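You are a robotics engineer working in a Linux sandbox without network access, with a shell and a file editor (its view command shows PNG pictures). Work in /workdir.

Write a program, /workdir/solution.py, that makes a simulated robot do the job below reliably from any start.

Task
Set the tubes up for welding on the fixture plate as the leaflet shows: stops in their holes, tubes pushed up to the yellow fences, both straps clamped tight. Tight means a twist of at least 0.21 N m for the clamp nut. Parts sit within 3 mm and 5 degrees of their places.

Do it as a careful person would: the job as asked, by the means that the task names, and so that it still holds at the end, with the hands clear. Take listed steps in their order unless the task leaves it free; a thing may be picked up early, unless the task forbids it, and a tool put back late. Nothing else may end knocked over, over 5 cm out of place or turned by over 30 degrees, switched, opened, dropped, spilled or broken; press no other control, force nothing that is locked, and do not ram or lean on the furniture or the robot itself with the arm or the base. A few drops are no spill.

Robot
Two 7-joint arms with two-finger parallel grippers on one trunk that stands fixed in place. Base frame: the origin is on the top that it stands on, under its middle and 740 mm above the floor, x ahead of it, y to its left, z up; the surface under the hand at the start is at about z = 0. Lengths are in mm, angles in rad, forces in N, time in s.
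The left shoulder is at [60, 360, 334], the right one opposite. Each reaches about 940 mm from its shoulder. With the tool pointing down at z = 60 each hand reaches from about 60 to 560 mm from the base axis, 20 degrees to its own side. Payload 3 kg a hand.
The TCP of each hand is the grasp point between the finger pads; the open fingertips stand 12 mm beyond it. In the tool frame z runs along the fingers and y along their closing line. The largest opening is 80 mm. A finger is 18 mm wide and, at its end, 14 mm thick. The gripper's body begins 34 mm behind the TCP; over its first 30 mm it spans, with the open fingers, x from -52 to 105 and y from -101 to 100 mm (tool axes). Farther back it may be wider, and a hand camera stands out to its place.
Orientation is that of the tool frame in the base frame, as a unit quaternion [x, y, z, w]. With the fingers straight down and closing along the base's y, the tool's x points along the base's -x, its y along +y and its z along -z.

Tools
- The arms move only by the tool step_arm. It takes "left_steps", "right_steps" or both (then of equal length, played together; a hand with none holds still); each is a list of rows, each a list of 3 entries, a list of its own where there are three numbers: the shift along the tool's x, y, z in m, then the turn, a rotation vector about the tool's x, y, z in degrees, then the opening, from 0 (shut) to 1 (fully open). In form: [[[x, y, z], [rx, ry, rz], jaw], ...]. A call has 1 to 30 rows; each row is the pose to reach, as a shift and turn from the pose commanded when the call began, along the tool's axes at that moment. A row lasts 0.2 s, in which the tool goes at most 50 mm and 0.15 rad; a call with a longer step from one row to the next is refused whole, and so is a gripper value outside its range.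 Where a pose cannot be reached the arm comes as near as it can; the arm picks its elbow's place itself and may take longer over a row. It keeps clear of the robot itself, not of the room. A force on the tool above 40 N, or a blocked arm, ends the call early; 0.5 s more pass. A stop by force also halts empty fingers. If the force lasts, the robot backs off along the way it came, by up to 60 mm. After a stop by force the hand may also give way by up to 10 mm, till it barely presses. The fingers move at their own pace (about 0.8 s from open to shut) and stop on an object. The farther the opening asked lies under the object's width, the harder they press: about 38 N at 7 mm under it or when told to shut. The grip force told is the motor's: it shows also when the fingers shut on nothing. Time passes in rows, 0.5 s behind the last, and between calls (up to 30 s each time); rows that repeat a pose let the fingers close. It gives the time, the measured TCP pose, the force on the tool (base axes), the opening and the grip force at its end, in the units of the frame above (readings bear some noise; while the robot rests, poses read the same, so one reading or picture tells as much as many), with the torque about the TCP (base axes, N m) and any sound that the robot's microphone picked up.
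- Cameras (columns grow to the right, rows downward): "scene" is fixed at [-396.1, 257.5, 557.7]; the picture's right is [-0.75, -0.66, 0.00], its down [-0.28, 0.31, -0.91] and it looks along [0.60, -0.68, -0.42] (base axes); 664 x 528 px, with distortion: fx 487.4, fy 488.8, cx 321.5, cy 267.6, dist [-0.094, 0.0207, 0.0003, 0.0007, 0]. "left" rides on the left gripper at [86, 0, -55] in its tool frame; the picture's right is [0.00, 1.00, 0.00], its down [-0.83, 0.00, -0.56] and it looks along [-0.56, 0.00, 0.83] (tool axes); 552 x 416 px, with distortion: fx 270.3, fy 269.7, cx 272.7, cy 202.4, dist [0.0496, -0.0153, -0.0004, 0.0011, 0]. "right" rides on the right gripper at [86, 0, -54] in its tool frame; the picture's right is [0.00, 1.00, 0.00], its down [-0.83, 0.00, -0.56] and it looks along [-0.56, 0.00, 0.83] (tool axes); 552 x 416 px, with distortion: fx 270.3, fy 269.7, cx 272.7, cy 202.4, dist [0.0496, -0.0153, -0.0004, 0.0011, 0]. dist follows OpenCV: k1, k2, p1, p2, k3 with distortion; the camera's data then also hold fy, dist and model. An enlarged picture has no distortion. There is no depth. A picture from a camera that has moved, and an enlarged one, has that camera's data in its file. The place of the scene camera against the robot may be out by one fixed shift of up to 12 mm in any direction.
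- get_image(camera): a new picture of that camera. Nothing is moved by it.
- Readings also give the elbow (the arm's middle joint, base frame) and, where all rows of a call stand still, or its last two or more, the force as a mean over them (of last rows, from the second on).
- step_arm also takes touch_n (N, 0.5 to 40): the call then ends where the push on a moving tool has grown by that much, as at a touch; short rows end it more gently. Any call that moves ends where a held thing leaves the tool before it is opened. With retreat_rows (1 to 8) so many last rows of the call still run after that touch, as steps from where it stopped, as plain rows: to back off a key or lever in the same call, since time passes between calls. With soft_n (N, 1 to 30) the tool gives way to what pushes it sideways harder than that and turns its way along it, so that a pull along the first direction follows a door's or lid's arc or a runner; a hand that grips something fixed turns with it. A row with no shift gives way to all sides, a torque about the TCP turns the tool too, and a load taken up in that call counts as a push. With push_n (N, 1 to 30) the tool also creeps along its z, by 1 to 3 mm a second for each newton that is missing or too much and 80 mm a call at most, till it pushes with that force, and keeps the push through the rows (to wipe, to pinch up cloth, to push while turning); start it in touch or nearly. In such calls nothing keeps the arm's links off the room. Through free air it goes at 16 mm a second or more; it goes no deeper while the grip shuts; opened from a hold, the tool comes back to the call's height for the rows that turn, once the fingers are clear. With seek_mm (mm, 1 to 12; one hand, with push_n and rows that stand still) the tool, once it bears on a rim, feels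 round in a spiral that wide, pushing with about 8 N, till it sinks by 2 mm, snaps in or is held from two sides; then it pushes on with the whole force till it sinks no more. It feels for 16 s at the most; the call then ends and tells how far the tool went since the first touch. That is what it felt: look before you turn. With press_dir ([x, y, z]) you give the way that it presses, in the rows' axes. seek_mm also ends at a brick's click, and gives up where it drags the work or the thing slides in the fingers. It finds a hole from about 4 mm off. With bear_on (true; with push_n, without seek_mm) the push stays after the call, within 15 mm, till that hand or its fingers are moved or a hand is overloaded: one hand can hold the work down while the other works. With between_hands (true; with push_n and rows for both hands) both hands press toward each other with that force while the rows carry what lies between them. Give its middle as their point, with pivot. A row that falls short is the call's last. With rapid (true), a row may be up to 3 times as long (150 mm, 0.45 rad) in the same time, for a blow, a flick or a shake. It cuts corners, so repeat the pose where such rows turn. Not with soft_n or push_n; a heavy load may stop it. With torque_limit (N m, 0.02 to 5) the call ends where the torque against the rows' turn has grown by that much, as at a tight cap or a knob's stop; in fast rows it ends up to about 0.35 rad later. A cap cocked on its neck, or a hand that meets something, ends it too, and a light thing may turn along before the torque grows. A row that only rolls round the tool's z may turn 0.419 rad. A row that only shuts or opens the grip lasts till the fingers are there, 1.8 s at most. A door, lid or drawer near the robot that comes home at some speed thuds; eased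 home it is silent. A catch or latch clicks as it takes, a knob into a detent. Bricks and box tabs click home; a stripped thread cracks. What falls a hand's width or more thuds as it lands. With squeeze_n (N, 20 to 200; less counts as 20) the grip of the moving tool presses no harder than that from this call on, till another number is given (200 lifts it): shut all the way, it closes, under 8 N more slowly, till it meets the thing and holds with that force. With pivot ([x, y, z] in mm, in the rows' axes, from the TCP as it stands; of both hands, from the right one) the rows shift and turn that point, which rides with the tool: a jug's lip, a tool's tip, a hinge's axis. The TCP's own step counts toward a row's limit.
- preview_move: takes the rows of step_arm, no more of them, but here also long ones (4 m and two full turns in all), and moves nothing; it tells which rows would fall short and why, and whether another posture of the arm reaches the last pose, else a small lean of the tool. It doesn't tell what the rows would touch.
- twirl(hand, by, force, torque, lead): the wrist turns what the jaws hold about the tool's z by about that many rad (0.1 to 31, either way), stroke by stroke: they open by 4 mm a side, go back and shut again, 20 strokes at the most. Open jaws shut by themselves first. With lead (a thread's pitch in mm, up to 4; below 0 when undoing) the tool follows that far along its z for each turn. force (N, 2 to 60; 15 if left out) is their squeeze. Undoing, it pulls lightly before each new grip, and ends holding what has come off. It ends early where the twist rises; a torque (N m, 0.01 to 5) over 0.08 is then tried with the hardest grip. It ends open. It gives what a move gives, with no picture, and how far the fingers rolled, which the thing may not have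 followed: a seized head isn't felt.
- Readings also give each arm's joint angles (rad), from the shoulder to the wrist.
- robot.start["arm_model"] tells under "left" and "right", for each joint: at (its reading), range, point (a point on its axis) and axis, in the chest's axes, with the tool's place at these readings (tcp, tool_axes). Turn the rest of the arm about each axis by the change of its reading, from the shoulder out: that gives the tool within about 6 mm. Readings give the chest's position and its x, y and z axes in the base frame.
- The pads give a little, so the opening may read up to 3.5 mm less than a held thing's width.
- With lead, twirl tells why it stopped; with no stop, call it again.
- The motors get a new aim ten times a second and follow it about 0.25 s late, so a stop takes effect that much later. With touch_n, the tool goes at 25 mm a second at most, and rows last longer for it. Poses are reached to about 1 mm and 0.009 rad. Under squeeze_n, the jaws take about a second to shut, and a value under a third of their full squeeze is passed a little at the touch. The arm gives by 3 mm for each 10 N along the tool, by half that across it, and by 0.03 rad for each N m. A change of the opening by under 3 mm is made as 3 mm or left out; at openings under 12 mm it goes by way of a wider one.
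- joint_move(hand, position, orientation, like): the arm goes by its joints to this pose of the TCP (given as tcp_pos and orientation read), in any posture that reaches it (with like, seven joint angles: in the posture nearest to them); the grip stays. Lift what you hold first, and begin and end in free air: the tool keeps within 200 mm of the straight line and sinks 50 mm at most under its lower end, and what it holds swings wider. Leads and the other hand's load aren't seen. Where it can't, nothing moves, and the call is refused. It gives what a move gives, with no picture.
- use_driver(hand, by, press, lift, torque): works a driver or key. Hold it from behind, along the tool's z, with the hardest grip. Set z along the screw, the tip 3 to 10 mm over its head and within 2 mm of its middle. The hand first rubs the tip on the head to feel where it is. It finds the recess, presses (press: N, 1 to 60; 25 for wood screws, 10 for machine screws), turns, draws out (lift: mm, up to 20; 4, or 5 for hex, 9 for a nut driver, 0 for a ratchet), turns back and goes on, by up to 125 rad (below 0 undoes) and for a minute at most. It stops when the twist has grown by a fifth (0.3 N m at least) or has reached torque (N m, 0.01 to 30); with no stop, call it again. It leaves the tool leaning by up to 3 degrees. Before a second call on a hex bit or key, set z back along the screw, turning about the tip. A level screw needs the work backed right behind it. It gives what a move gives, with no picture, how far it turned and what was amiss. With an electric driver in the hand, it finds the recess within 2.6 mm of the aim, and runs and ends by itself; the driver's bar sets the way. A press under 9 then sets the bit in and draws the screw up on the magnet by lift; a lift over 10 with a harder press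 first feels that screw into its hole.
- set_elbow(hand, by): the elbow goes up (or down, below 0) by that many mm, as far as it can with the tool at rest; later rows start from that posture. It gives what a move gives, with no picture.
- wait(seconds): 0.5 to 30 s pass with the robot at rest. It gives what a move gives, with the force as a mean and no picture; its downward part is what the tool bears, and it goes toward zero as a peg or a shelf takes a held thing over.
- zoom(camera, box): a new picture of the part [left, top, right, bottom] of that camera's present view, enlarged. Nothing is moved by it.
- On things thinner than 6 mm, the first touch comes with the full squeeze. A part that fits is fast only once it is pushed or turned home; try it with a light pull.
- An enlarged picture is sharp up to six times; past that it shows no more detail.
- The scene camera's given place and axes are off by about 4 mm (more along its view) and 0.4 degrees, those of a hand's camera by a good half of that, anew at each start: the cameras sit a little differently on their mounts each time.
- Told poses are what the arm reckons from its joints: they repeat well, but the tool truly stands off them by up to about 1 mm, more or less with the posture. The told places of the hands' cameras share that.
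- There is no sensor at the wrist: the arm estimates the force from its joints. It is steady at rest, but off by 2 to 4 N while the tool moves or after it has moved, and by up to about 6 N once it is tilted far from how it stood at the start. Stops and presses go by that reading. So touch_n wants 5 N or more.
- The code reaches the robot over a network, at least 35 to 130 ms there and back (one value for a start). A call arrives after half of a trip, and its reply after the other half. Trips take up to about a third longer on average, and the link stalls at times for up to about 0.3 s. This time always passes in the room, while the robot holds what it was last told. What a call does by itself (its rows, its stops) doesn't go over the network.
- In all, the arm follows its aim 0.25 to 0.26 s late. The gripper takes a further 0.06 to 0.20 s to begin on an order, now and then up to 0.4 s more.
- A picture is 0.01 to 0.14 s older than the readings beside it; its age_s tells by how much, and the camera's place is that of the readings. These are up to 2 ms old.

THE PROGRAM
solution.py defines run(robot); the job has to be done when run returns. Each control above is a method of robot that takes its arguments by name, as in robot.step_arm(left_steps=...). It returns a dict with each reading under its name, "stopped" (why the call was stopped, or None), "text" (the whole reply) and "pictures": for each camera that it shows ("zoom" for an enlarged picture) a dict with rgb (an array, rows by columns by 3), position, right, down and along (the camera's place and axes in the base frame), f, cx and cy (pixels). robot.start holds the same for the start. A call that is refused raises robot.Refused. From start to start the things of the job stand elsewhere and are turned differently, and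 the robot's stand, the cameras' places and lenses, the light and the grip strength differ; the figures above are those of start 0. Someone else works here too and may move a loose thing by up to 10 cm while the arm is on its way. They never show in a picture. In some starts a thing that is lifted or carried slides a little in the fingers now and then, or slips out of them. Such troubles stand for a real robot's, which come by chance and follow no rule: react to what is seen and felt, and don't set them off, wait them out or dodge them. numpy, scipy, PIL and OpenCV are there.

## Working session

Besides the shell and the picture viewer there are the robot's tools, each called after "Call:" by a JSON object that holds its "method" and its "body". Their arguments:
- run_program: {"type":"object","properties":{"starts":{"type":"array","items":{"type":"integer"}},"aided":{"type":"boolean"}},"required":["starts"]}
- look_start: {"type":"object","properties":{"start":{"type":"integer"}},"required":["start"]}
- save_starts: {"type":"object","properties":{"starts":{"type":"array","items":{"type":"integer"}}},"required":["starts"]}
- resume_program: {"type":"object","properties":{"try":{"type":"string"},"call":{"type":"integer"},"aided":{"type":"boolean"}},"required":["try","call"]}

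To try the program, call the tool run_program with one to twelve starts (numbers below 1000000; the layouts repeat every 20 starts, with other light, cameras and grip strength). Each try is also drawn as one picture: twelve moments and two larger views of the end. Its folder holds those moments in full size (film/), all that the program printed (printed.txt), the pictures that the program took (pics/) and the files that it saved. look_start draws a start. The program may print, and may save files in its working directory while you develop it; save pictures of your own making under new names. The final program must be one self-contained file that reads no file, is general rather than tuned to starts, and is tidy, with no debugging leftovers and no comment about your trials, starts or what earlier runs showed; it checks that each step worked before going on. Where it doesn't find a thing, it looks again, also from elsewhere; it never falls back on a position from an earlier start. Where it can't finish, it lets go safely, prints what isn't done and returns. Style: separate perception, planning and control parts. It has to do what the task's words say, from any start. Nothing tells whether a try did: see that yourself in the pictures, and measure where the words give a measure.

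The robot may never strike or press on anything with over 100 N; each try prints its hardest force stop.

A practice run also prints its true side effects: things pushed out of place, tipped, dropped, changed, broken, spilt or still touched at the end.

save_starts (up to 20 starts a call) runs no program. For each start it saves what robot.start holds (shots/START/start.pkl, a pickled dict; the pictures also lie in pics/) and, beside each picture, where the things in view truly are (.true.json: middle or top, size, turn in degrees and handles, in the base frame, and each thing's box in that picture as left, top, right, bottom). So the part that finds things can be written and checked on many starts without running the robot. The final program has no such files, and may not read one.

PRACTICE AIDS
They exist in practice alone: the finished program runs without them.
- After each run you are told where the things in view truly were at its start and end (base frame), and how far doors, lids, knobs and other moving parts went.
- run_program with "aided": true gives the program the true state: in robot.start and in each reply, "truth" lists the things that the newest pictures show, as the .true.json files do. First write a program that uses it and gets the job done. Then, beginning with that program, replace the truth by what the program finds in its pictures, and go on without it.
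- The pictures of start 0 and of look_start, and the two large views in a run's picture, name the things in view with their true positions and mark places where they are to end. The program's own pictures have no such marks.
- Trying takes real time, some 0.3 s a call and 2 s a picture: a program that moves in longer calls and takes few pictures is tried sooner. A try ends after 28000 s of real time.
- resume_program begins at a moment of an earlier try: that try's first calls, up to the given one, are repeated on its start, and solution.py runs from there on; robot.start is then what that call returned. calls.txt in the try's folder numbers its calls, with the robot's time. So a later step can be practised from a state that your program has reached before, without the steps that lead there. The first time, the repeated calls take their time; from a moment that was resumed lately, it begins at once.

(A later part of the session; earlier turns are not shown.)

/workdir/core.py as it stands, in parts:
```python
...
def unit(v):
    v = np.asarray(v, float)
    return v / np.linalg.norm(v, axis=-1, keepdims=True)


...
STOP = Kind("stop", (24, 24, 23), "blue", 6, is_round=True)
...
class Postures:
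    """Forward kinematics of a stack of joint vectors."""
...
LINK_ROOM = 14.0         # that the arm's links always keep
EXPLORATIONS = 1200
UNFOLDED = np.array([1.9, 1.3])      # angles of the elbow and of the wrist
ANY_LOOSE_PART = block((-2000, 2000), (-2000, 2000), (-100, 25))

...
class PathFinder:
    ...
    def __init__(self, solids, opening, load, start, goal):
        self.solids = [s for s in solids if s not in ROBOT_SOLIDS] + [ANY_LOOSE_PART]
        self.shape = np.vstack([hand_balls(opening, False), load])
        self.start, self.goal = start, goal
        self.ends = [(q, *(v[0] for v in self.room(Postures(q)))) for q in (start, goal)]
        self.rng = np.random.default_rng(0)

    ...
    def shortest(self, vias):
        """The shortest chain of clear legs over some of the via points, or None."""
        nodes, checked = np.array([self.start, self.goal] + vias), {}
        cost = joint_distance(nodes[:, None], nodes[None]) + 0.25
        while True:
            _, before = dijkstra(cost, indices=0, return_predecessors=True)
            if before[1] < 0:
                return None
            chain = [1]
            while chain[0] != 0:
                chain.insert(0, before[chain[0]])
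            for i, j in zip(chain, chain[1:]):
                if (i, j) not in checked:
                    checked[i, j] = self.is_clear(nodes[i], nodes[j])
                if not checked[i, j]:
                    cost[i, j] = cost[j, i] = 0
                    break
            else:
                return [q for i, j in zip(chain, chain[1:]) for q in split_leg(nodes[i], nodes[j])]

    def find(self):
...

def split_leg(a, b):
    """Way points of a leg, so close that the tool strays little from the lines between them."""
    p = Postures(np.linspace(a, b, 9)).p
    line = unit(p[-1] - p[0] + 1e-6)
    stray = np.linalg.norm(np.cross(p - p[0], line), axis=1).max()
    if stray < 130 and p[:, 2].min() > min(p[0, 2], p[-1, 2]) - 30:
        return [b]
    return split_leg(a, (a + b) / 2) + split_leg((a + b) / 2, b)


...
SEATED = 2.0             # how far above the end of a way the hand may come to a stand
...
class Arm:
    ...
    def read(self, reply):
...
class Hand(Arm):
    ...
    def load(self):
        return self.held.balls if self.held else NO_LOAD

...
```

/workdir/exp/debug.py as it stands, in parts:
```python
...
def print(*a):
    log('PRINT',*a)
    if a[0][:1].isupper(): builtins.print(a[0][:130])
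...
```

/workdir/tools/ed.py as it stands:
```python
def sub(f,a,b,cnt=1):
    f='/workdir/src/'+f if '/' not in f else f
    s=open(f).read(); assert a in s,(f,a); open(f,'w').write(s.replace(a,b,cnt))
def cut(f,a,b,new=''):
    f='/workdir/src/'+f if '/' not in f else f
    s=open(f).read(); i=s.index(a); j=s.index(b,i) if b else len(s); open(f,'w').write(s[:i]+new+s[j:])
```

```bash
cd /workdir && cat src/62_hand.py && cat src/80_job.py
```

```text
class Hand(Arm):
    """The working arm, which moves among things, grips them and carries a camera."""

    def __init__(self, robot):
        super().__init__(robot, "right")
        self.wood = None
        self.held = None             # a part, with its pose in the tool's frame
        self.squeeze = 0.0           # of the latest grasp
        self.way_out = []            # poses that lead back into free air
        self.dead_ends = []          # postures from which the arm could not go on

    def view_of(self, picture):
        if self.wood is None:
            self.wood = wood_chroma(picture)
        return View(picture, self.pose, self.readings, self.opening, self.wood, self.calibration)

    def look(self):
        return self.view_of(self.robot.get_image(camera=self.side)["pictures"][self.side])

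    @property
    def load(self):
        return self.held.balls if self.held else NO_LOAD

    def check_hold(self):
        if self.held and self.opening < self.held.kind.width - 6:
            kind, self.held = self.held.kind, None
            raise Trouble(f"the {kind.name} is not in the fingers")

    def travel(self, station, solids):
        """Goes through free air to the first pose of a station."""
        self.withdraw()
        if not self.held and abs(self.opening - station.opening) > 1.0:
            self.set_opening(station.opening)
        costs = station.costs + 0.5 * joint_distance(station.postures, self.joints)
        for joints in self.dead_ends:
            costs += 3.0 * (np.abs(station.postures - joints)[:, :6].max(1) < 0.4)
        for _ in range(3):
            goal = station.postures[costs.argmin()]
            path = PathFinder(solids, self.opening, self.load, self.joints, goal).find()
            if path and all(map(self.take_leg, path)):
                return
            costs = costs + 3.0 * (joint_distance(station.postures, goal) < 0.5)
        raise Misfit("there is no free path for the arm")

    def take_leg(self, joints):
        """False if the leg is refused. Where the arm meets something, it goes back."""
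        before = self.joints
        arrived = self.swing_to(joints)
        self.check_hold()
        if not arrived and self.joints is not before and self.reply["stopped"]:
            reason = self.reply["stopped"]
            self.swing_to(before)
            raise Trouble(f"the arm met something on its way ({reason})")
        return arrived

    def sink(self, *targets, step, firm_below=np.inf):
        """Goes down through the targets till it touches; if that is low enough, it tries firmly."""
        if self.move(*targets, step=step, rest=1, touch_n=TOUCH):
            return True
        if self.is_blocked or self.pose.p[2] > targets[-1].p[2] + firm_below:
            return False
        return self.move(*(pose for pose in targets[:-1] if pose.p[2] < self.pose.p[2] - 1),
                         targets[-1], step=min(step, 3), rest=1, touch_n=FIRM_TOUCH)

    def descend(self, way, pause=4.0, firm_below=np.inf):
        """Follows a way down, and tells by how much it ended above the last pose."""
        self.way_out = way[-2::-1]
        return self.close_in(way, pause, firm_below)

    def close_in(self, way, pause, firm_below):
        """Pauses shortly before the end of a way, and corrects for how far it is off there."""
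        if self.sink(*way[:-1], way[-1].shifted(pause * UP), step=5):
            wanted = way[-1] @ self.pose.inverse() @ self.commanded
            self.sink(wanted.shifted(pause * UP), wanted, step=1.6, firm_below=firm_below)
        self.check_hold()
        return self.pose.p[2] - way[-1].p[2]

    def peck(self, way, depth):
        """Puts a pin into its hole; from the rim it is lifted and tried a little aside."""
        above, inside = depth + 3.5, depth - 4
        gap = self.descend(way, above, inside)
        for aside in PECKS:
            if inside < gap < above and not self.is_blocked:
                gap = self.close_in([way[-1].shifted(aside)], above, inside)

    def tuck_in(self, way, entry, *further):
        """Follows a way down whose last stretch leads through some poses in light contact."""
        if self.descend([*way[:-1], entry], 9) < SEATED:
            correction = self.commanded @ entry.inverse()
            if self.move(*(correction @ pose for pose in further), step=1.6, touch_n=FIRM_TOUCH):
                self.sink(correction @ way[-1], step=2.5, firm_below=12)

    def creep(self, goal, heading, lever):
        """Closes the last small gap to a pose, so that no point within the lever goes past it."""
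        for _ in range(4):
            askew = abs(goal.R[2] @ goal.twist_to(self.pose)[3:])
            missing = (goal.p - self.pose.p) @ heading - lever * askew
            step = min(0.75 * missing, 1.0, (goal.p - self.commanded.p) @ heading + 0.3)
            if step > 0.18 and missing < 3.5:
                self.move(self.commanded.shifted(step * heading), rest=1)

    def withdraw(self):
        """Goes back into free air the way it came."""
        way, self.way_out = self.way_out, []
        if way:
            sideways = (self.commanded.p - way[0].p) * (1, 1, 0)
            above = Pose(way[0].p + sideways, self.commanded.R)
            if not self.move(above, *way[1:], step=12):
                self.check_hold()
                self.move(above, *way[1:], step=6)
            self.check_hold()

    def grasp(self, kind, pose):
        self.set_opening(0.0)
        self.held, self.squeeze = Part(kind, pose), float(self.reply["right_finger_force"])
        self.check_hold()

    def release(self, opening):
        """Lets go, and tells where the part was."""
        pose, self.held = self.pose @ self.held.pose, None
        self.set_opening(opening)
        return pose

    def draw(self, start, end):
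        """Moves along a part's top, on which the arm's spring presses the fingertips."""
        if self.move(start.shifted(-DRAG_PRESS * UP), step=1.6, rest=2):
            self.move(end.shifted(-DRAG_PRESS * UP), step=4, rest=1)

    def feel_for_stud(self):
        if not self.is_blocked:
            down = (self.commanded.R.T @ -UP).tolist()
            self.play([self.commanded] * 3, push_n=12, press_dir=down, seek_mm=4)

    def roll(self, centre, angle, pace, lead=0.0, **options):
        """Turns about the upright through a point, clockwise from above, by pace rad a row.

        It goes down by the lead for each full turn, and tells how far it has turned.
        """
        if abs(angle) < 0.05:
            return 0.0
        start = Pose(centre, tool_axes(self.commanded.yaw + np.pi))
        turns, before = np.linspace(0, angle, int(abs(angle) / pace) + 2)[1:], self.pose.yaw
        rows = [start @ Pose(turn * lead / (2 * np.pi) * UP, rot_z(turn)) for turn in turns]
        self.play(self.rows([start], 4.0) + rows + rows[-1:], **options)
        return wrap(before - self.pose.yaw - angle / 2) + angle / 2

    def feel_nut(self, way):
        """Touches a nut's top with the shut fingers; tells how far it stands above its seat."""
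        on_top = way[-1].shifted((FINGER_REACH + NUT.half[2] - NUT_GRIP.p[2]) * UP)
        self.set_opening(0.0)
        gap = self.descend([*way[:-1], on_top.shifted(-3 * UP)], THREAD_RUN + 10) - 3
        self.withdraw()
        return gap

    def start_thread(self, solids):
        """Turns the held nut back on the stud's tip, then on; tells how far it has gone down."""
        centre = self.commanded.p - UP
        back, on = 0.9 * roll_range(self.joints, NUT_OPENING + 8, solids)
        back = self.roll(centre, np.clip(on - 3.0, back, 0), 0.15)
        turned = self.roll(centre, min(on - back, 3.0), 0.12, THREAD_LEAD,
                           torque_limit=BINDING_TWIST)
        self.check_hold()
        return turned * THREAD_LEAD / (2 * np.pi)


class Winder:
    """Turns the nut between the open fingers, in strokes that all begin in the same posture."""

    def __init__(self, hand, seat, height, solids):
        self.hand = hand
        self.seat, self.height = seat, height    # of the TCP, at a tight nut and above that
        back, on = roll_range(hand.joints, NUT_OPENING + 6, solids)
        self.span = min(0.8 * (on - back), STROKE)
        if self.span < 0.5:
            raise Misfit("the hand has no room to roll")
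        hand.roll(self.centre, (back + on - self.span) / 2, 0.2)
        self.posture = hand.joints

    @property
    def centre(self):
        return self.seat + max(self.height, 0) * UP

    def take_posture(self):
        """Undoes the drift of the elbow, which would else bring some joint to its end."""
        hand, tool = self.hand, Postures(self.posture).tool()
        joints = follow(self.posture, tool, Pose(self.centre, tool_axes(tool.yaw + np.pi)))[0]
        if np.abs(hand.joints - joints).max() > 0.08:
            hand.take_leg(joints)
        if np.linalg.norm(hand.pose.p - self.centre) > 3.0:
            raise Misfit("the hand does not stay over the nut")

    def stroke(self, pace, **options):
        """Grips, turns, lets go and rolls back; tells how far, and whether the twist stopped it."""
        hand = self.hand
        self.take_posture()
        hand.grasp(NUT, NUT_GRIP.inverse())
        lead = THREAD_LEAD if self.height > 0.3 else 0.0
        turned = hand.roll(self.centre, self.span, pace, lead, **options)
        has_stalled, is_blocked = hand.was_stopped("torque"), hand.is_blocked
        hand.release(NUT_OPENING)
        if is_blocked or turned < 0.3 and not has_stalled:
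            raise Misfit("the arm cannot follow the turn")
        self.height -= turned * THREAD_LEAD / (2 * np.pi)
        hand.roll(self.centre, -turned, 0.25)
        return turned, has_stalled

    def run_down(self):
        """Turns the nut till it stalls near its seat, or a full turn farther than it can go."""
        stalls = 0
        while self.height > (1.5 if stalls >= 2 else -THREAD_LEAD):
            if stalls > 5:
                raise Trouble("the nut binds on its stud")
            turned, has_stalled = self.stroke(0.12, torque_limit=BINDING_TWIST)
            stalls = (stalls if turned < 1.0 else 0) + 1 if has_stalled else 0
        self.height = 0.0

    def draw_tight(self):
        """Brisk strokes, in which the pads rattle over the knurls; a weak grip needs more."""
        due = 30 * min(21 / self.hand.squeeze, 1) ** 3
        while due > 0:
            due -= self.stroke(0.4)[0]

    def prove(self):
        if not any(self.stroke(0.12, torque_limit=PROOF_TWIST)[1] for _ in range(6)):
            raise Trouble("the nut does not withstand the twist")

    def loosen(self):
        """Turns the nut back by some two turns, in brisk strokes."""
        hand = self.hand
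        for _ in range(round(4 * np.pi / self.span)):
            self.take_posture()
            turned = hand.roll(self.centre, self.span, 0.25)
            hand.grasp(NUT, NUT_GRIP.inverse())
            hand.roll(self.centre, -turned, 0.4)
            hand.release(NUT_OPENING)


def rest_left_arm(robot):
    arm = Arm(robot, "left")
    raised = arm.pose.shifted((LEFT_HAND_REST[2] - arm.pose.p[2]) * UP)
    if not arm.move(raised, Pose(LEFT_HAND_REST, arm.pose.R), step=45):
        raise Trouble("the left arm did not get out of the way")


# ======================================================================================
# The job: the leaflet's steps
# ======================================================================================

ATTEMPTS = 10            # at one step
SETBACKS = 40            # in all
ERRANDS = 8              # to get at one part
OVERSHOOT = 1.2          # of a push against a fence
ASIDE, ASKEW = 2.6, np.radians(4)        # by which a part may be seen off its place

# How far above its place a part may first touch, and from how high it may be let go.
FIRST_TOUCH = {LONG_TUBE: 9, STRAP: 26, NUT: 7}
LAST_DROP = {STOP: SEATED, LONG_TUBE: 8, SHORT_TUBE: 7, STRAP: 5, NUT: SEATED}

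STEPS = ([("put_in", STOP, seat) for seat in STOP_SEATS]
         + [("put_in", LONG_TUBE, FAR_TUBE_SEAT), ("push_home", LONG_TUBE, FAR_TUBE_SEAT),
            ("put_in", LONG_TUBE, NEAR_TUBE_SEAT), ("push_back", LONG_TUBE, NEAR_TUBE_SEAT)]
         + [("put_in", SHORT_TUBE, seat) for seat in SHORT_TUBE_SEATS]
         + [("look_over", LONG_TUBE, NEAR_TUBE_SEAT),
            ("push_home", SHORT_TUBE, SHORT_TUBE_SEATS[0]),
            ("push_home", LONG_TUBE, NEAR_TUBE_SEAT), ("check", LONG_TUBE, NEAR_TUBE_SEAT)]
         + [("put_in", STRAP, seat) for seat in STRAP_SEATS] + [("check", STRAP, STRAP_SEATS[-1])]
         + [(action, NUT, seat) for seat in NUT_SEATS for action in ("put_in", "tighten")]
         + [("check", NUT, NUT_SEATS[-1])])


def drop_points(seat):
    """Where a part may be let go for a seat, as shifts along the plate's axes with costs."""
    if seat is FAR_TUBE_SEAT:
        return [((-21, -9, 0), 0.0)]
    if seat is NEAR_TUBE_SEAT:
        return [((x, -y, 0), y / 50) for x in (20, 28) for y in (9, 50, 80, 110)]
    if seat is SHORT_TUBE_SEATS[0]:
        return [((-0.6, -0.8, z), z / 2) for z in (5.5, 9.5)]
    if seat in SHORT_TUBE_SEATS:
        return [((-0.6, 0, 0), 0.0)]
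    if seat in NUT_SEATS:
        return [((0, 0, THREAD_RUN), 0.0)]
    return [((0, 0, 0), 0.0)]


class Job:
    def __init__(self, robot):
        self.robot = robot
        self.hand = Hand(robot)
        self.scene = Scene()
        self.planner = Planner(self.scene)
        self.lookout = Lookout(self.hand, self.planner)

    # ---- moving one part ----

    def go_to(self, station):
        try:
            self.hand.travel(station, self.scene.solids())
        except Misfit:
            self.planner.failed.append(station.tool)
            raise

    def check_way(self, way, station, part=None):
        """Makes sure that a way which has been shifted is still free and in reach."""
        room = hand_clearance(between(way, 7), station.opening, self.scene.solids(part)).min()
        if room < 0.3:
            raise Misfit("there is less room for the hand than it seemed")
        if not self.hand.reaches(*way):
            self.planner.failed.append(way[-1])
            self.hand.dead_ends.append(self.hand.joints)
            raise Misfit("the arm cannot follow the way")

    def hover_over(self, part, station):
        """Goes to a station and looks again; returns its way, fitted to the part."""
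        self.go_to(station)
        planned = part.pose
        try:
            self.lookout.remeasure(part)
        except Trouble:
            self.planner.failed.append(station.tool)
            raise
        motion = part.pose @ planned.inverse()
        if part.kind.is_round and part.is_upright and planned.R[2, 2] > 0.9:
            motion = Pose(part.pose.p - planned.p)
        if np.trace(motion.R) < 2.9:
            raise Misfit(f"{part} lies otherwise than it seemed")
        way = station.moved(motion)
        self.check_way(way, station, part)
        return way
< truncated lines 332-353 >
... for _ in range(3):
            station = station or self.planner.placing(hand.held, hand.held.pose.inverse(), targets)
            if station is None:
                break
            try:
                self.go_to(station)
                shift = plate_shift(self.lookout.measure_held(exactly), scene)
                way = station.moved(station.label.shifted(shift)
                                    @ hand.held.pose.inverse() @ station.tool.inverse())
                self.check_way(way, station)
                return way, station
            except Misfit:
                station = None
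        return None

    def lower(self, way):
        """Sets the held part down, and tells whether it is deep enough to be let go."""
        hand, kind = self.hand, self.hand.held.kind
        if kind is STOP:
            hand.peck(way, PIN_LENGTH)
        elif kind is SHORT_TUBE:
            hand.tuck_in(way, *tucking(way[-1], hand.held, self.scene.plate))
        elif hand.descend(way, FIRST_TOUCH[kind]) > LAST_DROP[kind] and kind.bore:
            hand.feel_for_stud()
        hand.check_hold()
        if hand.is_blocked:
            self.planner.failed.append(way[-1])
        return hand.pose.p[2] - way[-1].p[2] <= LAST_DROP[kind]

    def let_go(self, station, rest):
        """Opens the fingers; the part drops to the level of the given pose."""
        kind, pose = self.hand.held.kind, self.hand.release(station.opening)
        level = Rotation.align_vectors([rest.R[:, 2]], [pose.R[:, 2]])[0].as_matrix()
        self.scene.parts.append(Part(kind, Pose((*pose.p[:2], rest.p[2]), level @ pose.R)))
        return self.scene.parts[-1]

    def set_aside(self, station=None):
        """Lays the held part on the bare bench."""
        carried = station and self.carry([], station, exactly=False)
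        carried = carried or first(self.carry(places, exactly=False)
                                   for places in self.planner.resting_places(self.hand.held))
        if not carried:
            raise Trouble(f"the {self.hand.held.kind.name} cannot be set down in this grip")
        way, station = carried
        self.hand.descend(way)
        self.let_go(station, station.label)
        self.hand.withdraw()

    def drag(self, stroke):
        hand, part = self.hand, stroke.part
        way = self.hover_over(part, stroke.station)
        rise = max(hand.descend(way[:3]), 0)
        if rise > 2 * SEATED:
            self.planner.failed.append(way[2])
            raise Trouble(f"the fingers met something above {part}")
        hand.draw(*(pose.shifted(rise * UP) for pose in way[2:4]))
        hand.way_out = way[4:]
        hand.withdraw()
        part.pose = part.pose.shifted(way[3].p - way[2].p)
        self.lookout.remeasure(part)

    def shove(self, stroke, firmly=True):
        """Pushes a part against something firm, or else creeps up to the stroke's very end."""
        hand, way = self.hand, stroke.station.way
        self.go_to(stroke.station)
        self.check_way(way, stroke.station, stroke.part)
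        if hand.descend(way[:3]) > SEATED:
            self.planner.failed.append(way[2])
            raise Trouble(f"the fingers met something beside {stroke.part}")
        heading = unit(way[3].p - way[2].p)
        hand.way_out = way[4:]
        hand.move(way[3].shifted((OVERSHOOT if firmly else -OVERSHOOT) * heading),
                  step=4, rest=1, touch_n=FIRM_TOUCH)
        if not firmly:
            hand.creep(way[3], heading, 2 * HOLE_PITCH if stroke.station.opening else 0)
        hand.move(hand.commanded.shifted(-3 * heading), step=3)
        hand.withdraw()
        stroke.part.pose = stroke.target

    def rake(self, raking):
        hand, station = self.hand, raking.stroke.station
        self.pick(raking.rake)
        self.go_to(station)
        self.lookout.measure_held(exactly=True)
        start = station.way[2]
        shift = (start @ RAKE_GRIP.tool.inverse())(RAKE_TIP) - (start @ hand.held.pose)(RAKE_TIP)
        way = [pose.shifted(shift) for pose in station.way]
        self.check_way(way, station, raking.part)
        if hand.descend(way[:3]) < 8:
            hand.way_out = way[4:]
            hand.move(way[3], step=3, rest=2, touch_n=FIRM_TOUCH)
        else:
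            self.planner.failed.append(way[2])
        hand.withdraw()
        raking.part.pose = raking.stroke.target
        self.set_aside(raking.rake.place)
        self.lookout.survey()

    def run_errand(self, errand):
        if errand.part.seat:
            self.scene.unseat(errand.part)
        if isinstance(errand, Transfer):
            self.pick(errand)
            self.set_aside(errand.place)
        elif isinstance(errand, Raking):
            self.rake(errand)
        elif errand.is_drag:
            self.drag(errand)
        else:
            self.shove(errand)

    def fetch(self, kind, targets):
        """Picks a part up in a grip that suits the targets, after making room if need be."""
        for _ in range(ERRANDS):
            if kind in (STRAP, NUT) and self.open_steps()[0][1] is not kind:
                raise Misfit("what had to make way goes back first")
            parts = self.scene.loose(kind)
            parts = list(filter(self.scene.is_on_plate, parts)) or parts
            if not parts:
                raise Trouble(f"no loose {kind.name} is to be seen")
            transfer = self.planner.transfer(parts, targets)
            if transfer:
                self.pick(transfer)
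                return transfer.place
            errand = first(map(self.planner.freeing, parts))
            if errand is None:
                break
            self.run_errand(errand)
        raise Trouble(f"no {kind.name} can be gripped")

    # ---- the steps ----

    def put_in(self, kind, seat):
        """Brings a part to its seat, or next to it if it is to be pushed or screwed home."""
        plate = self.scene.plate
        self.make_way(kind, seat)
        targets = [(plate @ seat.shifted(shift), cost) for shift, cost in drop_points(seat)]
        station = self.fetch(kind, targets)
        for _ in range(3 if kind is SHORT_TUBE else 2):
            carried = self.carry(targets, station)
            if not carried:
                raise Trouble(f"the {kind.name} cannot be put in with this grip")
            way, station = carried
            if self.lower(way):
                break
            station = None
        else:
            raise Trouble(f"the {kind.name} does not go down into its place")
        rest = plate @ seat
        if kind is NUT:
            rest = rest.shifted((THREAD_RUN - self.hand.start_thread(self.scene.furniture)) * UP)
        part = self.let_go(station, rest)
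        part.seat = seat
        if kind.is_round:
            part.pose = rest

    def make_way(self, kind, seat):
        """Takes stray parts off the plate, and those that bar the way to a seat."""
        scene = self.scene
        barring = scene.barring(kind, seat)
        if seat in STOP_SEATS[:2] and scene.seated(NEAR_TUBE_SEAT):
            self.push_home(LONG_TUBE, NEAR_TUBE_SEAT)
            if not self.planner.can_seat(kind, seat):
                barring = scene.barring(LONG_TUBE, NEAR_TUBE_SEAT)
        for part in barring:
            scene.unseat(part)
        for _ in range(ERRANDS):
            errand = first(self.planner.freeing(part, 2 * (kind is STRAP or not part.kind.is_round))
                           for part in sorted(scene.loose(), key=lambda p: p.kind is LONG_TUBE)
                           if part.kind is not kind and scene.is_on_plate(part))
            if errand is None:
                break
            self.run_errand(errand)
        if kind is LONG_TUBE and any(map(scene.is_on_plate, scene.loose(SHORT_TUBE))):
            raise Trouble("a short tube bars the way for a long one")

    def push_home(self, kind, seat):
        """Pushes a tube up to the left fence and across to its place, till it is seen there.

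        The near tube goes across first, so that it does not rub along its stops.
        """
        part, place = self.scene.seated(seat), self.scene.plate @ seat
        for tolerance in (1.1, 1.1, 1.5, 1.9, 2.1, 2.3, 2.6):
            self.lookout.inspect(part)
            along, across, _ = part.pose.R.T @ (place.p - part.pose.p)
            askew = abs(np.sin(part.pose.yaw - place.yaw)) * kind.half[0]
            is_short = kind is LONG_TUBE and abs(along) > tolerance + 0.3
            is_aside = abs(across) + askew / 2 > tolerance
            if not is_short and not is_aside:
                return
            across_first = is_aside and not (is_short and seat is FAR_TUBE_SEAT)
            stroke = (across_first and self.planner.closing_up(part, across)
                      or is_short and self.planner.shoving(part, 0, along))
            if stroke:
                (self.drag if stroke.is_drag else self.shove)(stroke)
        raise Trouble(f"{part} does not go home")

    def push_back(self, _, seat):
        """Brings the near tube close to its stops, so that the short ones fit in.

        A push against the stops would lift them out of their holes.
        """
        scene, tube = self.scene, self.scene.seated(seat)
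        if all(map(scene.seated, SHORT_TUBE_SEATS)):
            return
        for tolerance in (0.5, 0.5, 0.5, 0.6, 0.6, 0.7, 0.8, 0.9, 1.0):
            self.lookout.inspect(tube)
            along = tube.pose.inverse()(scene.plate(seat.p))[0]
            if abs(along) > 14:
                stroke = self.planner.shoving(tube, 0, along - 7 * np.sign(along))
            elif scene.gaps_at_stops(tube).max() > tolerance:
                stroke = self.planner.backing(tube)
            else:
                return self.look_over()
            if stroke:
                self.shove(stroke, firmly=False)
        raise Trouble(f"{tube} does not go back to its stops")

    def reach_round(self, nut):
        """Brings the open fingers round a nut; returns their winder, the station and the way."""
        hand, station = self.hand, self.planner.turning(nut)
        if station is None:
            raise Trouble(f"there is no room to turn {nut}")
        self.planner.failed.append(station.tool)
        self.go_to(station)
        way = station.moved(Pose(plate_shift(hand.look(), self.scene)))
        self.check_way(way, station, nut)
        height = hand.feel_nut(way)
        hand.set_opening(station.opening)
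        if hand.descend([*way[:-1], way[-1].shifted(max(height, 0) * UP)]) > SEATED:
            raise Trouble(f"the fingers met something beside {nut}")
        return Winder(hand, way[-1].p, height, self.scene.furniture), station, way

    def tighten(self, _, seat):
        """Runs a nut down on its strap, draws it tight and proves it."""
        nut = self.scene.seated(seat)
        winder, station, way = self.reach_round(nut)
        try:
            winder.run_down()
        finally:
            nut.pose = (self.scene.plate @ seat).shifted(winder.centre - winder.seat)
        winder.draw_tight()
        winder.prove()
        self.go_to(station)
        if self.hand.feel_nut(way) > SEATED:
            raise Misfit(f"{nut} is not down on its strap")

    def square(self, strap):
        """Eases the nut on a strap that has turned under it, and pushes the strap straight."""
        nut = self.scene.nut_over(strap)
        nut.done.clear()
        winder = self.reach_round(nut)[0]
        if winder.height < SEATED:
            winder.loosen()
        for _ in range(7):
            self.lookout.inspect(strap)
            if self.scene.off_seat(strap, strap.seat)[2] < ASKEW / 2:
                return
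            stroke = self.planner.squaring(strap)
            if stroke:
                self.shove(stroke, firmly=False)
        raise Trouble(f"{strap} does not come straight")

    def look_over(self, *_):
        self.lookout.check_fixture()

    def check(self, *_):
        """Measures all parts on the fixture, and opens the steps again for those that are off."""
        scene = self.scene
        self.look_over()
        for part in scene.parts:
            if part.seat is not None and not part.kind.is_round:
                along, across, turn = scene.off_seat(part, part.seat)
                if np.hypot(along, across) > ASIDE or turn > ASKEW:
                    if part.kind is not STRAP:
                        scene.reopen(part)
                    elif turn > ASKEW and scene.nut_over(part):
                        self.square(part)
                    else:
                        scene.unseat(part)
                    raise Misfit(f"{part} was {np.hypot(along, across):.1f} mm and "
                                 f"{np.degrees(turn):.1f} degrees off")

    def open_steps(self):
        return [(action, kind, seat) for action, kind, seat in STEPS
                if not self.scene.seated(seat)
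                or action not in {"put_in", *self.scene.seated(seat).done}]

    def free_hand(self):
        self.hand.withdraw()
        if self.hand.held:
            self.set_aside()

    def recover(self, attempt):
        """After trouble: empties the hand and looks round."""
        for _ in range(3):
            try:
                self.free_hand()
                return self.lookout.survey(attempt)
            except Trouble as trouble:
                print(f"Once more: {trouble}.")
        raise Trouble("the hand cannot get free")

    def work(self):
        """Takes the first open step, till none is left."""
        rest_left_arm(self.robot)
        self.lookout.first_survey()
        setbacks = []
        while self.open_steps():
            action, kind, seat = step = self.open_steps()[0]
            if setbacks.count(step) >= ATTEMPTS or len(setbacks) >= SETBACKS:
                raise Trouble(f"the attempts with the {kind.name} have run out")
            try:
                getattr(self, action)(kind, seat)
                self.hand.withdraw()
                self.scene.seated(seat).done.add(action)
            except Misfit as misfit:
                print(f"Planning anew: {misfit}.")
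                setbacks.append(step)
                if self.hand.held:
                    self.recover(len(setbacks))
            except Trouble as trouble:
                print(f"Looking again: {trouble}.")
                setbacks.append(step)
                self.recover(len(setbacks))

    def run(self):
        try:
            self.work()
            print("The tubes are set up and both straps are clamped.")
        except Trouble as trouble:
            print(f"The job is not finished: {trouble}.")
            print("Not done: " + ", ".join(f"{action.replace('_', ' ')} ({kind.name})"
                                           for action, kind, _ in self.open_steps()) + ".")
            try:
                self.free_hand()
            except Trouble as further:
                print(f"The hand stays as it is: {further}.")


def run(robot):
    Job(robot).run()
```

```bash
cd /workdir && grep -n -B14 -A14 "does not go down" runs/051_start216/log.txt | cut -c1-220; echo; grep -n -B12 -A10 "does not go down" runs/051_start215/log.txt | cut -c1-220
```

```text
206- 847   descend gap 0.2 off [0.06 0.05] cmd [ 0.23  0.25 -0.2 ] deg 0.32 F [-1.3 -0.7 -1.6] 
207- 850   picked w 21.7 F [ 0.6  0.  -0.9]
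208- 855   held v72 m 0.80 s 0.59 d [10.04 -0.09  3.64] deg [-0.03 -0.21  0.33] e 0.71
209- 855   shift [ 0.36 -0.84]
210- 859   play False [ 324.46 -165.26   88.04] want [ 324.25 -165.19   62.78] F [ 0.2 -1.6 -0.8] in row 4 : changed by as much as was asked
211- 861   play False [ 324.46 -165.76   87.04] want [ 324.25 -165.19   62.78] F [ 0.9 -1.3 -0.5] in row 4 : changed by as much as was asked
212- 861   descend gap 24.0 off [ 0.35 -0.28] cmd [ 0.35 -0.28 23.98] deg 0.59 F [ 0.9 -1.3 -0.5] in row 4 : changed by as much as was asked
213- 878   seek [ 325.76 -162.06   85.33] F [ 0.76 -1.06  6.45] 
214- 880   held v73 m 0.77 s 0.56 d [ 0.   -0.08 -1.37] deg [-0.04  8.27 -0.17] e 0.89
215- 880   shift [ 0.55 -0.59]
216- 884   play False [ 322.94 -165.61   86.47] want [ 322.84 -165.83   62.38] F [-0.8 -1.7 -0.5] in row 4 : changed by as much as was asked
217- 885   play False [ 322.74 -165.61   86.57] want [ 322.84 -165.83   62.38] F [ 0.4 -1.2 -1. ] in row 3 : changed by as much as was asked
218- 885   descend gap 23.5 off [ 0.05 -0.44] cmd [ 0.05 -0.44 23.55] deg 0.41 F [ 0.4 -1.2 -1. ] in row 3 : changed by as much as was asked
219- 902   seek [ 323.93 -166.41   86.56] F [-0.22 -0.83  6.15] 
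220: 902 PRINT Looking again: the strap does not go down into its place.
221- 907   held v74 m 0.93 s 0.57 d [0.03 0.49 0.44] deg [-0.   -0.4  -0.18] e 0.89
222- 907   shift [0. 0.]
223- 912   descend gap 1.5 off [0.56 0.72] cmd [0.05 0.58 0.29] deg 0.33 F [ 0.2 -1.4  0. ] 
224- 939   review v80 True lo(-0.9,0.4,0.1) lo(-1.2,0.8,0.1) sh(0.3,0.9,0.2) sh(0.4,1.4,0.0) sh(0.4,1.4,0.0)
225- 939 stock v80 12s [0, 0, 0, 2, 2] plate [ 363.73 -164.75   20.24] clutter []
226- 939 == put_in strap [-50.   0.  31.] ck14
227- 939 pick the strap at (307, 24) cost 0.0 0.3 0.5 (307,24,14.2 y0 p0) -> (314,-165,59.2 y0 p0) open 38.0 38.0
228- 956   settle v81 strap m 1.00 s 1.00 d [ 0.89 -0.47 -0.  ] at [308.26  23.71   6.24] e 1.00
229- 961   descend gap -0.3 off [0.25 0.03] cmd [ 0.05 -0.03 -0.26] deg 0.18 F [ 1.2 -0.8 -0.1] 
230- 964   picked w 21.7 F [-0.3 -0.2 -2.1]
231- 967   held v82 m 1.00 s 0.67 d [ 0.21 -0.22  0.01] deg [-0.01  0.15 -0.19] e 1.00
232- 967   shift [ 0.9  -1.03]
233- 974   descend gap 0.3 off [ 0.16 -0.27] cmd [-0.02 -0.25 -0.33] deg 0.41 F [ 0.3 -0.3 -1. ] 
234- 977 == put_in strap [ -50. -150.   31.] ck15

65- 312   held v32 m 0.50 s 0.50 d [0.18 0.01 0.1 ] deg [ 0.   -0.04  0.  ] e 0.60
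66- 312   shift [0.24 0.86]
67- 316   play False [ 311.02 -520.52   52.78] want [ 310.87 -520.23   40.3 ] F [-2.2 -1.   1.1] in row 4 : changed by as much as was asked
68- 316   descend gap 12.3 off [ 0.18 -0.14] cmd [ 0.18 -0.14 12.35] deg 0.18 F [-2.2 -1.   1.1] in row 4 : changed by as much as was asked
69- 320   play False [ 310.72 -520.72   42.89] want [ 311.06 -520.14   40.39] F [-2.7 -1.4  0.8] in row 12 : changed by as much as was asked
70- 321   play True [ 310.82 -520.82   42.69] want [ 311.06 -520.14   40.39] F [-5.1 -1.7  8.7] 
71- 321   descend gap 2.3 off [-0.02 -0.44] cmd [ 0.22  0.24 -0.04] deg 0.35 F [-5.1 -1.7  8.7] 
72- 324   held v33 m 0.64 s 0.50 d [ 0.27 -0.11  0.17] deg [-0.01 -0.05 -0.01] e 0.60
73- 324   shift [0.11 0.79]
74- 329   play False [ 310.53 -521.52   42.79] want [ 310.49 -521.1    40.22] F [-0.9 -0.8  2.5] in row 11 : changed by as much as was asked
75- 330   play True [ 310.33 -521.82   42.59] want [ 310.49 -521.1    40.22] F [-1.4 -0.8  9.9] 
76- 330   descend gap 2.3 off [-0.33 -1.06] cmd [-0.16 -0.33 -0.08] deg 0.96 F [-1.4 -0.8  9.9] 
77: 330 PRINT Looking again: the stop does not go down into its place.
78- 341   held v34 m 0.93 s 0.50 d [-0.41 -0.04  0.03] deg [-0.    0.02 -0.  ] e 0.60
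79- 341   shift [0. 0.]
80- 346   descend gap 3.2 off [-0.    0.41] cmd [-0.2   0.39  0.42] deg 0.29 F [-3.3 -0.9  7.1] 
81- 372   review v40 True 
82- 372 stock v40 12s [1, 2, 3, 2, 2] plate [ 364.27 -264.72   20.09] clutter []
83- 372 == put_in stop [ -50.  -250.    11.5] ck7
84- 372 pick the stop at (597, 25) cost 0.0 0.8 0.3 (597,25,29.1 y75 p0) -> (314,-515,37.6 y30 p0) open 40.0 40.0
85- 391   settle v41 stop m 0.98 s 1.00 d [-0.03 -1.2  -0.  ] at [597.32  24.29  23.09] e 0.60
86- 396   descend gap -0.2 off [ 0.05 -0.13] cmd [ 0.25  0.13 -0.04] deg 0.48 F [-0.7 -1.   1.4] 
87- 399   picked w 22.0 F [-0.2  0.  -0.4]
```

```bash
cd /workdir && export OMP_NUM_THREADS=1 && python3 - <<'EOF'
exec(open('tools/ed.py').read())
f='src/45_paths.py'
sub(f,'''EXPLORATIONS = 1200
''','''EXPLORATIONS = 1200
SWAY = np.radians(1.8)   # of a load on one leg, beyond which joint_move leaves the direct way
''')
sub(f,'''        self.start, self.goal = start, goal
''','''        self.start, self.goal = start, goal
        self.sway = SWAY if len(load) else np.inf
''')
sub(f,'''                return [q for i, j in zip(chain, chain[1:]) for q in split_leg(nodes[i], nodes[j])]
''','''                return [joints for i, j in zip(chain, chain[1:])
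                        for joints in split_leg(nodes[i], nodes[j], self.sway)]
''')
cut(f,'def split_leg',None,'''def split_leg(a, b, sway):
    """Way points of a leg, so close that the tool goes nearly straight and tilts evenly."""
    arm = Postures(np.linspace(a, b, 9))
    p, up = arm.p, arm.R[:, 2]
    stray = np.linalg.norm(np.cross(p - p[0], unit(p[-1] - p[0] + 1e-6)), axis=1).max()
    uneven = np.linalg.norm(np.cross(up, np.linspace(up[0], up[-1], 9)), axis=1).max()
    if stray < 130 and uneven < sway and p[:, 2].min() > min(p[0, 2], p[-1, 2]) - 30:
        return [b]
    return split_leg(a, (a + b) / 2, sway) + split_leg((a + b) / 2, b, sway)
''')
sub('src/80_job.py','LAST_DROP = {STOP: SEATED,','LAST_DROP = {STOP: 4,')
EOF
tail -20 src/45_paths.py; ./build.sh exp/debug.py; python3 tools/lint.py; python3 - <<'EOF'
import pickle,glob,sys,numpy as np
from core import *
n=0;m=0
for f in sorted(glob.glob('runs/051_start*/legs.pkl')):
    for a,like,b,held,*_ in pickle.load(open(f,'rb')):
        if held and b: n+=1; m+=len(split_leg(np.array(a),np.array(b),SWAY))
print(n,m)
EOF
```

```text
                    break
            else:
                return [joints for i, j in zip(chain, chain[1:])
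                        for joints in split_leg(nodes[i], nodes[j], self.sway)]

    def find(self):
        """The way points of a clear path, or None."""
        return (self.shortest([]) or self.shortest(self.via_points(40))
                or self.shortest(self.explore()))


def split_leg(a, b, sway):
    """Way points of a leg, so close that the tool goes nearly straight and tilts evenly."""
    arm = Postures(np.linspace(a, b, 9))
    p, up = arm.p, arm.R[:, 2]
    stray = np.linalg.norm(np.cross(p - p[0], unit(p[-1] - p[0] + 1e-6)), axis=1).max()
    uneven = np.linalg.norm(np.cross(up, np.linspace(up[0], up[-1], 9)), axis=1).max()
    if stray < 130 and uneven < sway and p[:, 2].min() > min(p[0, 2], p[-1, 2]) - 30:
        return [b]
    return split_leg(a, (a + b) / 2, sway) + split_leg((a + b) / 2, b, sway)
0 long lines; max 0
492 948
```

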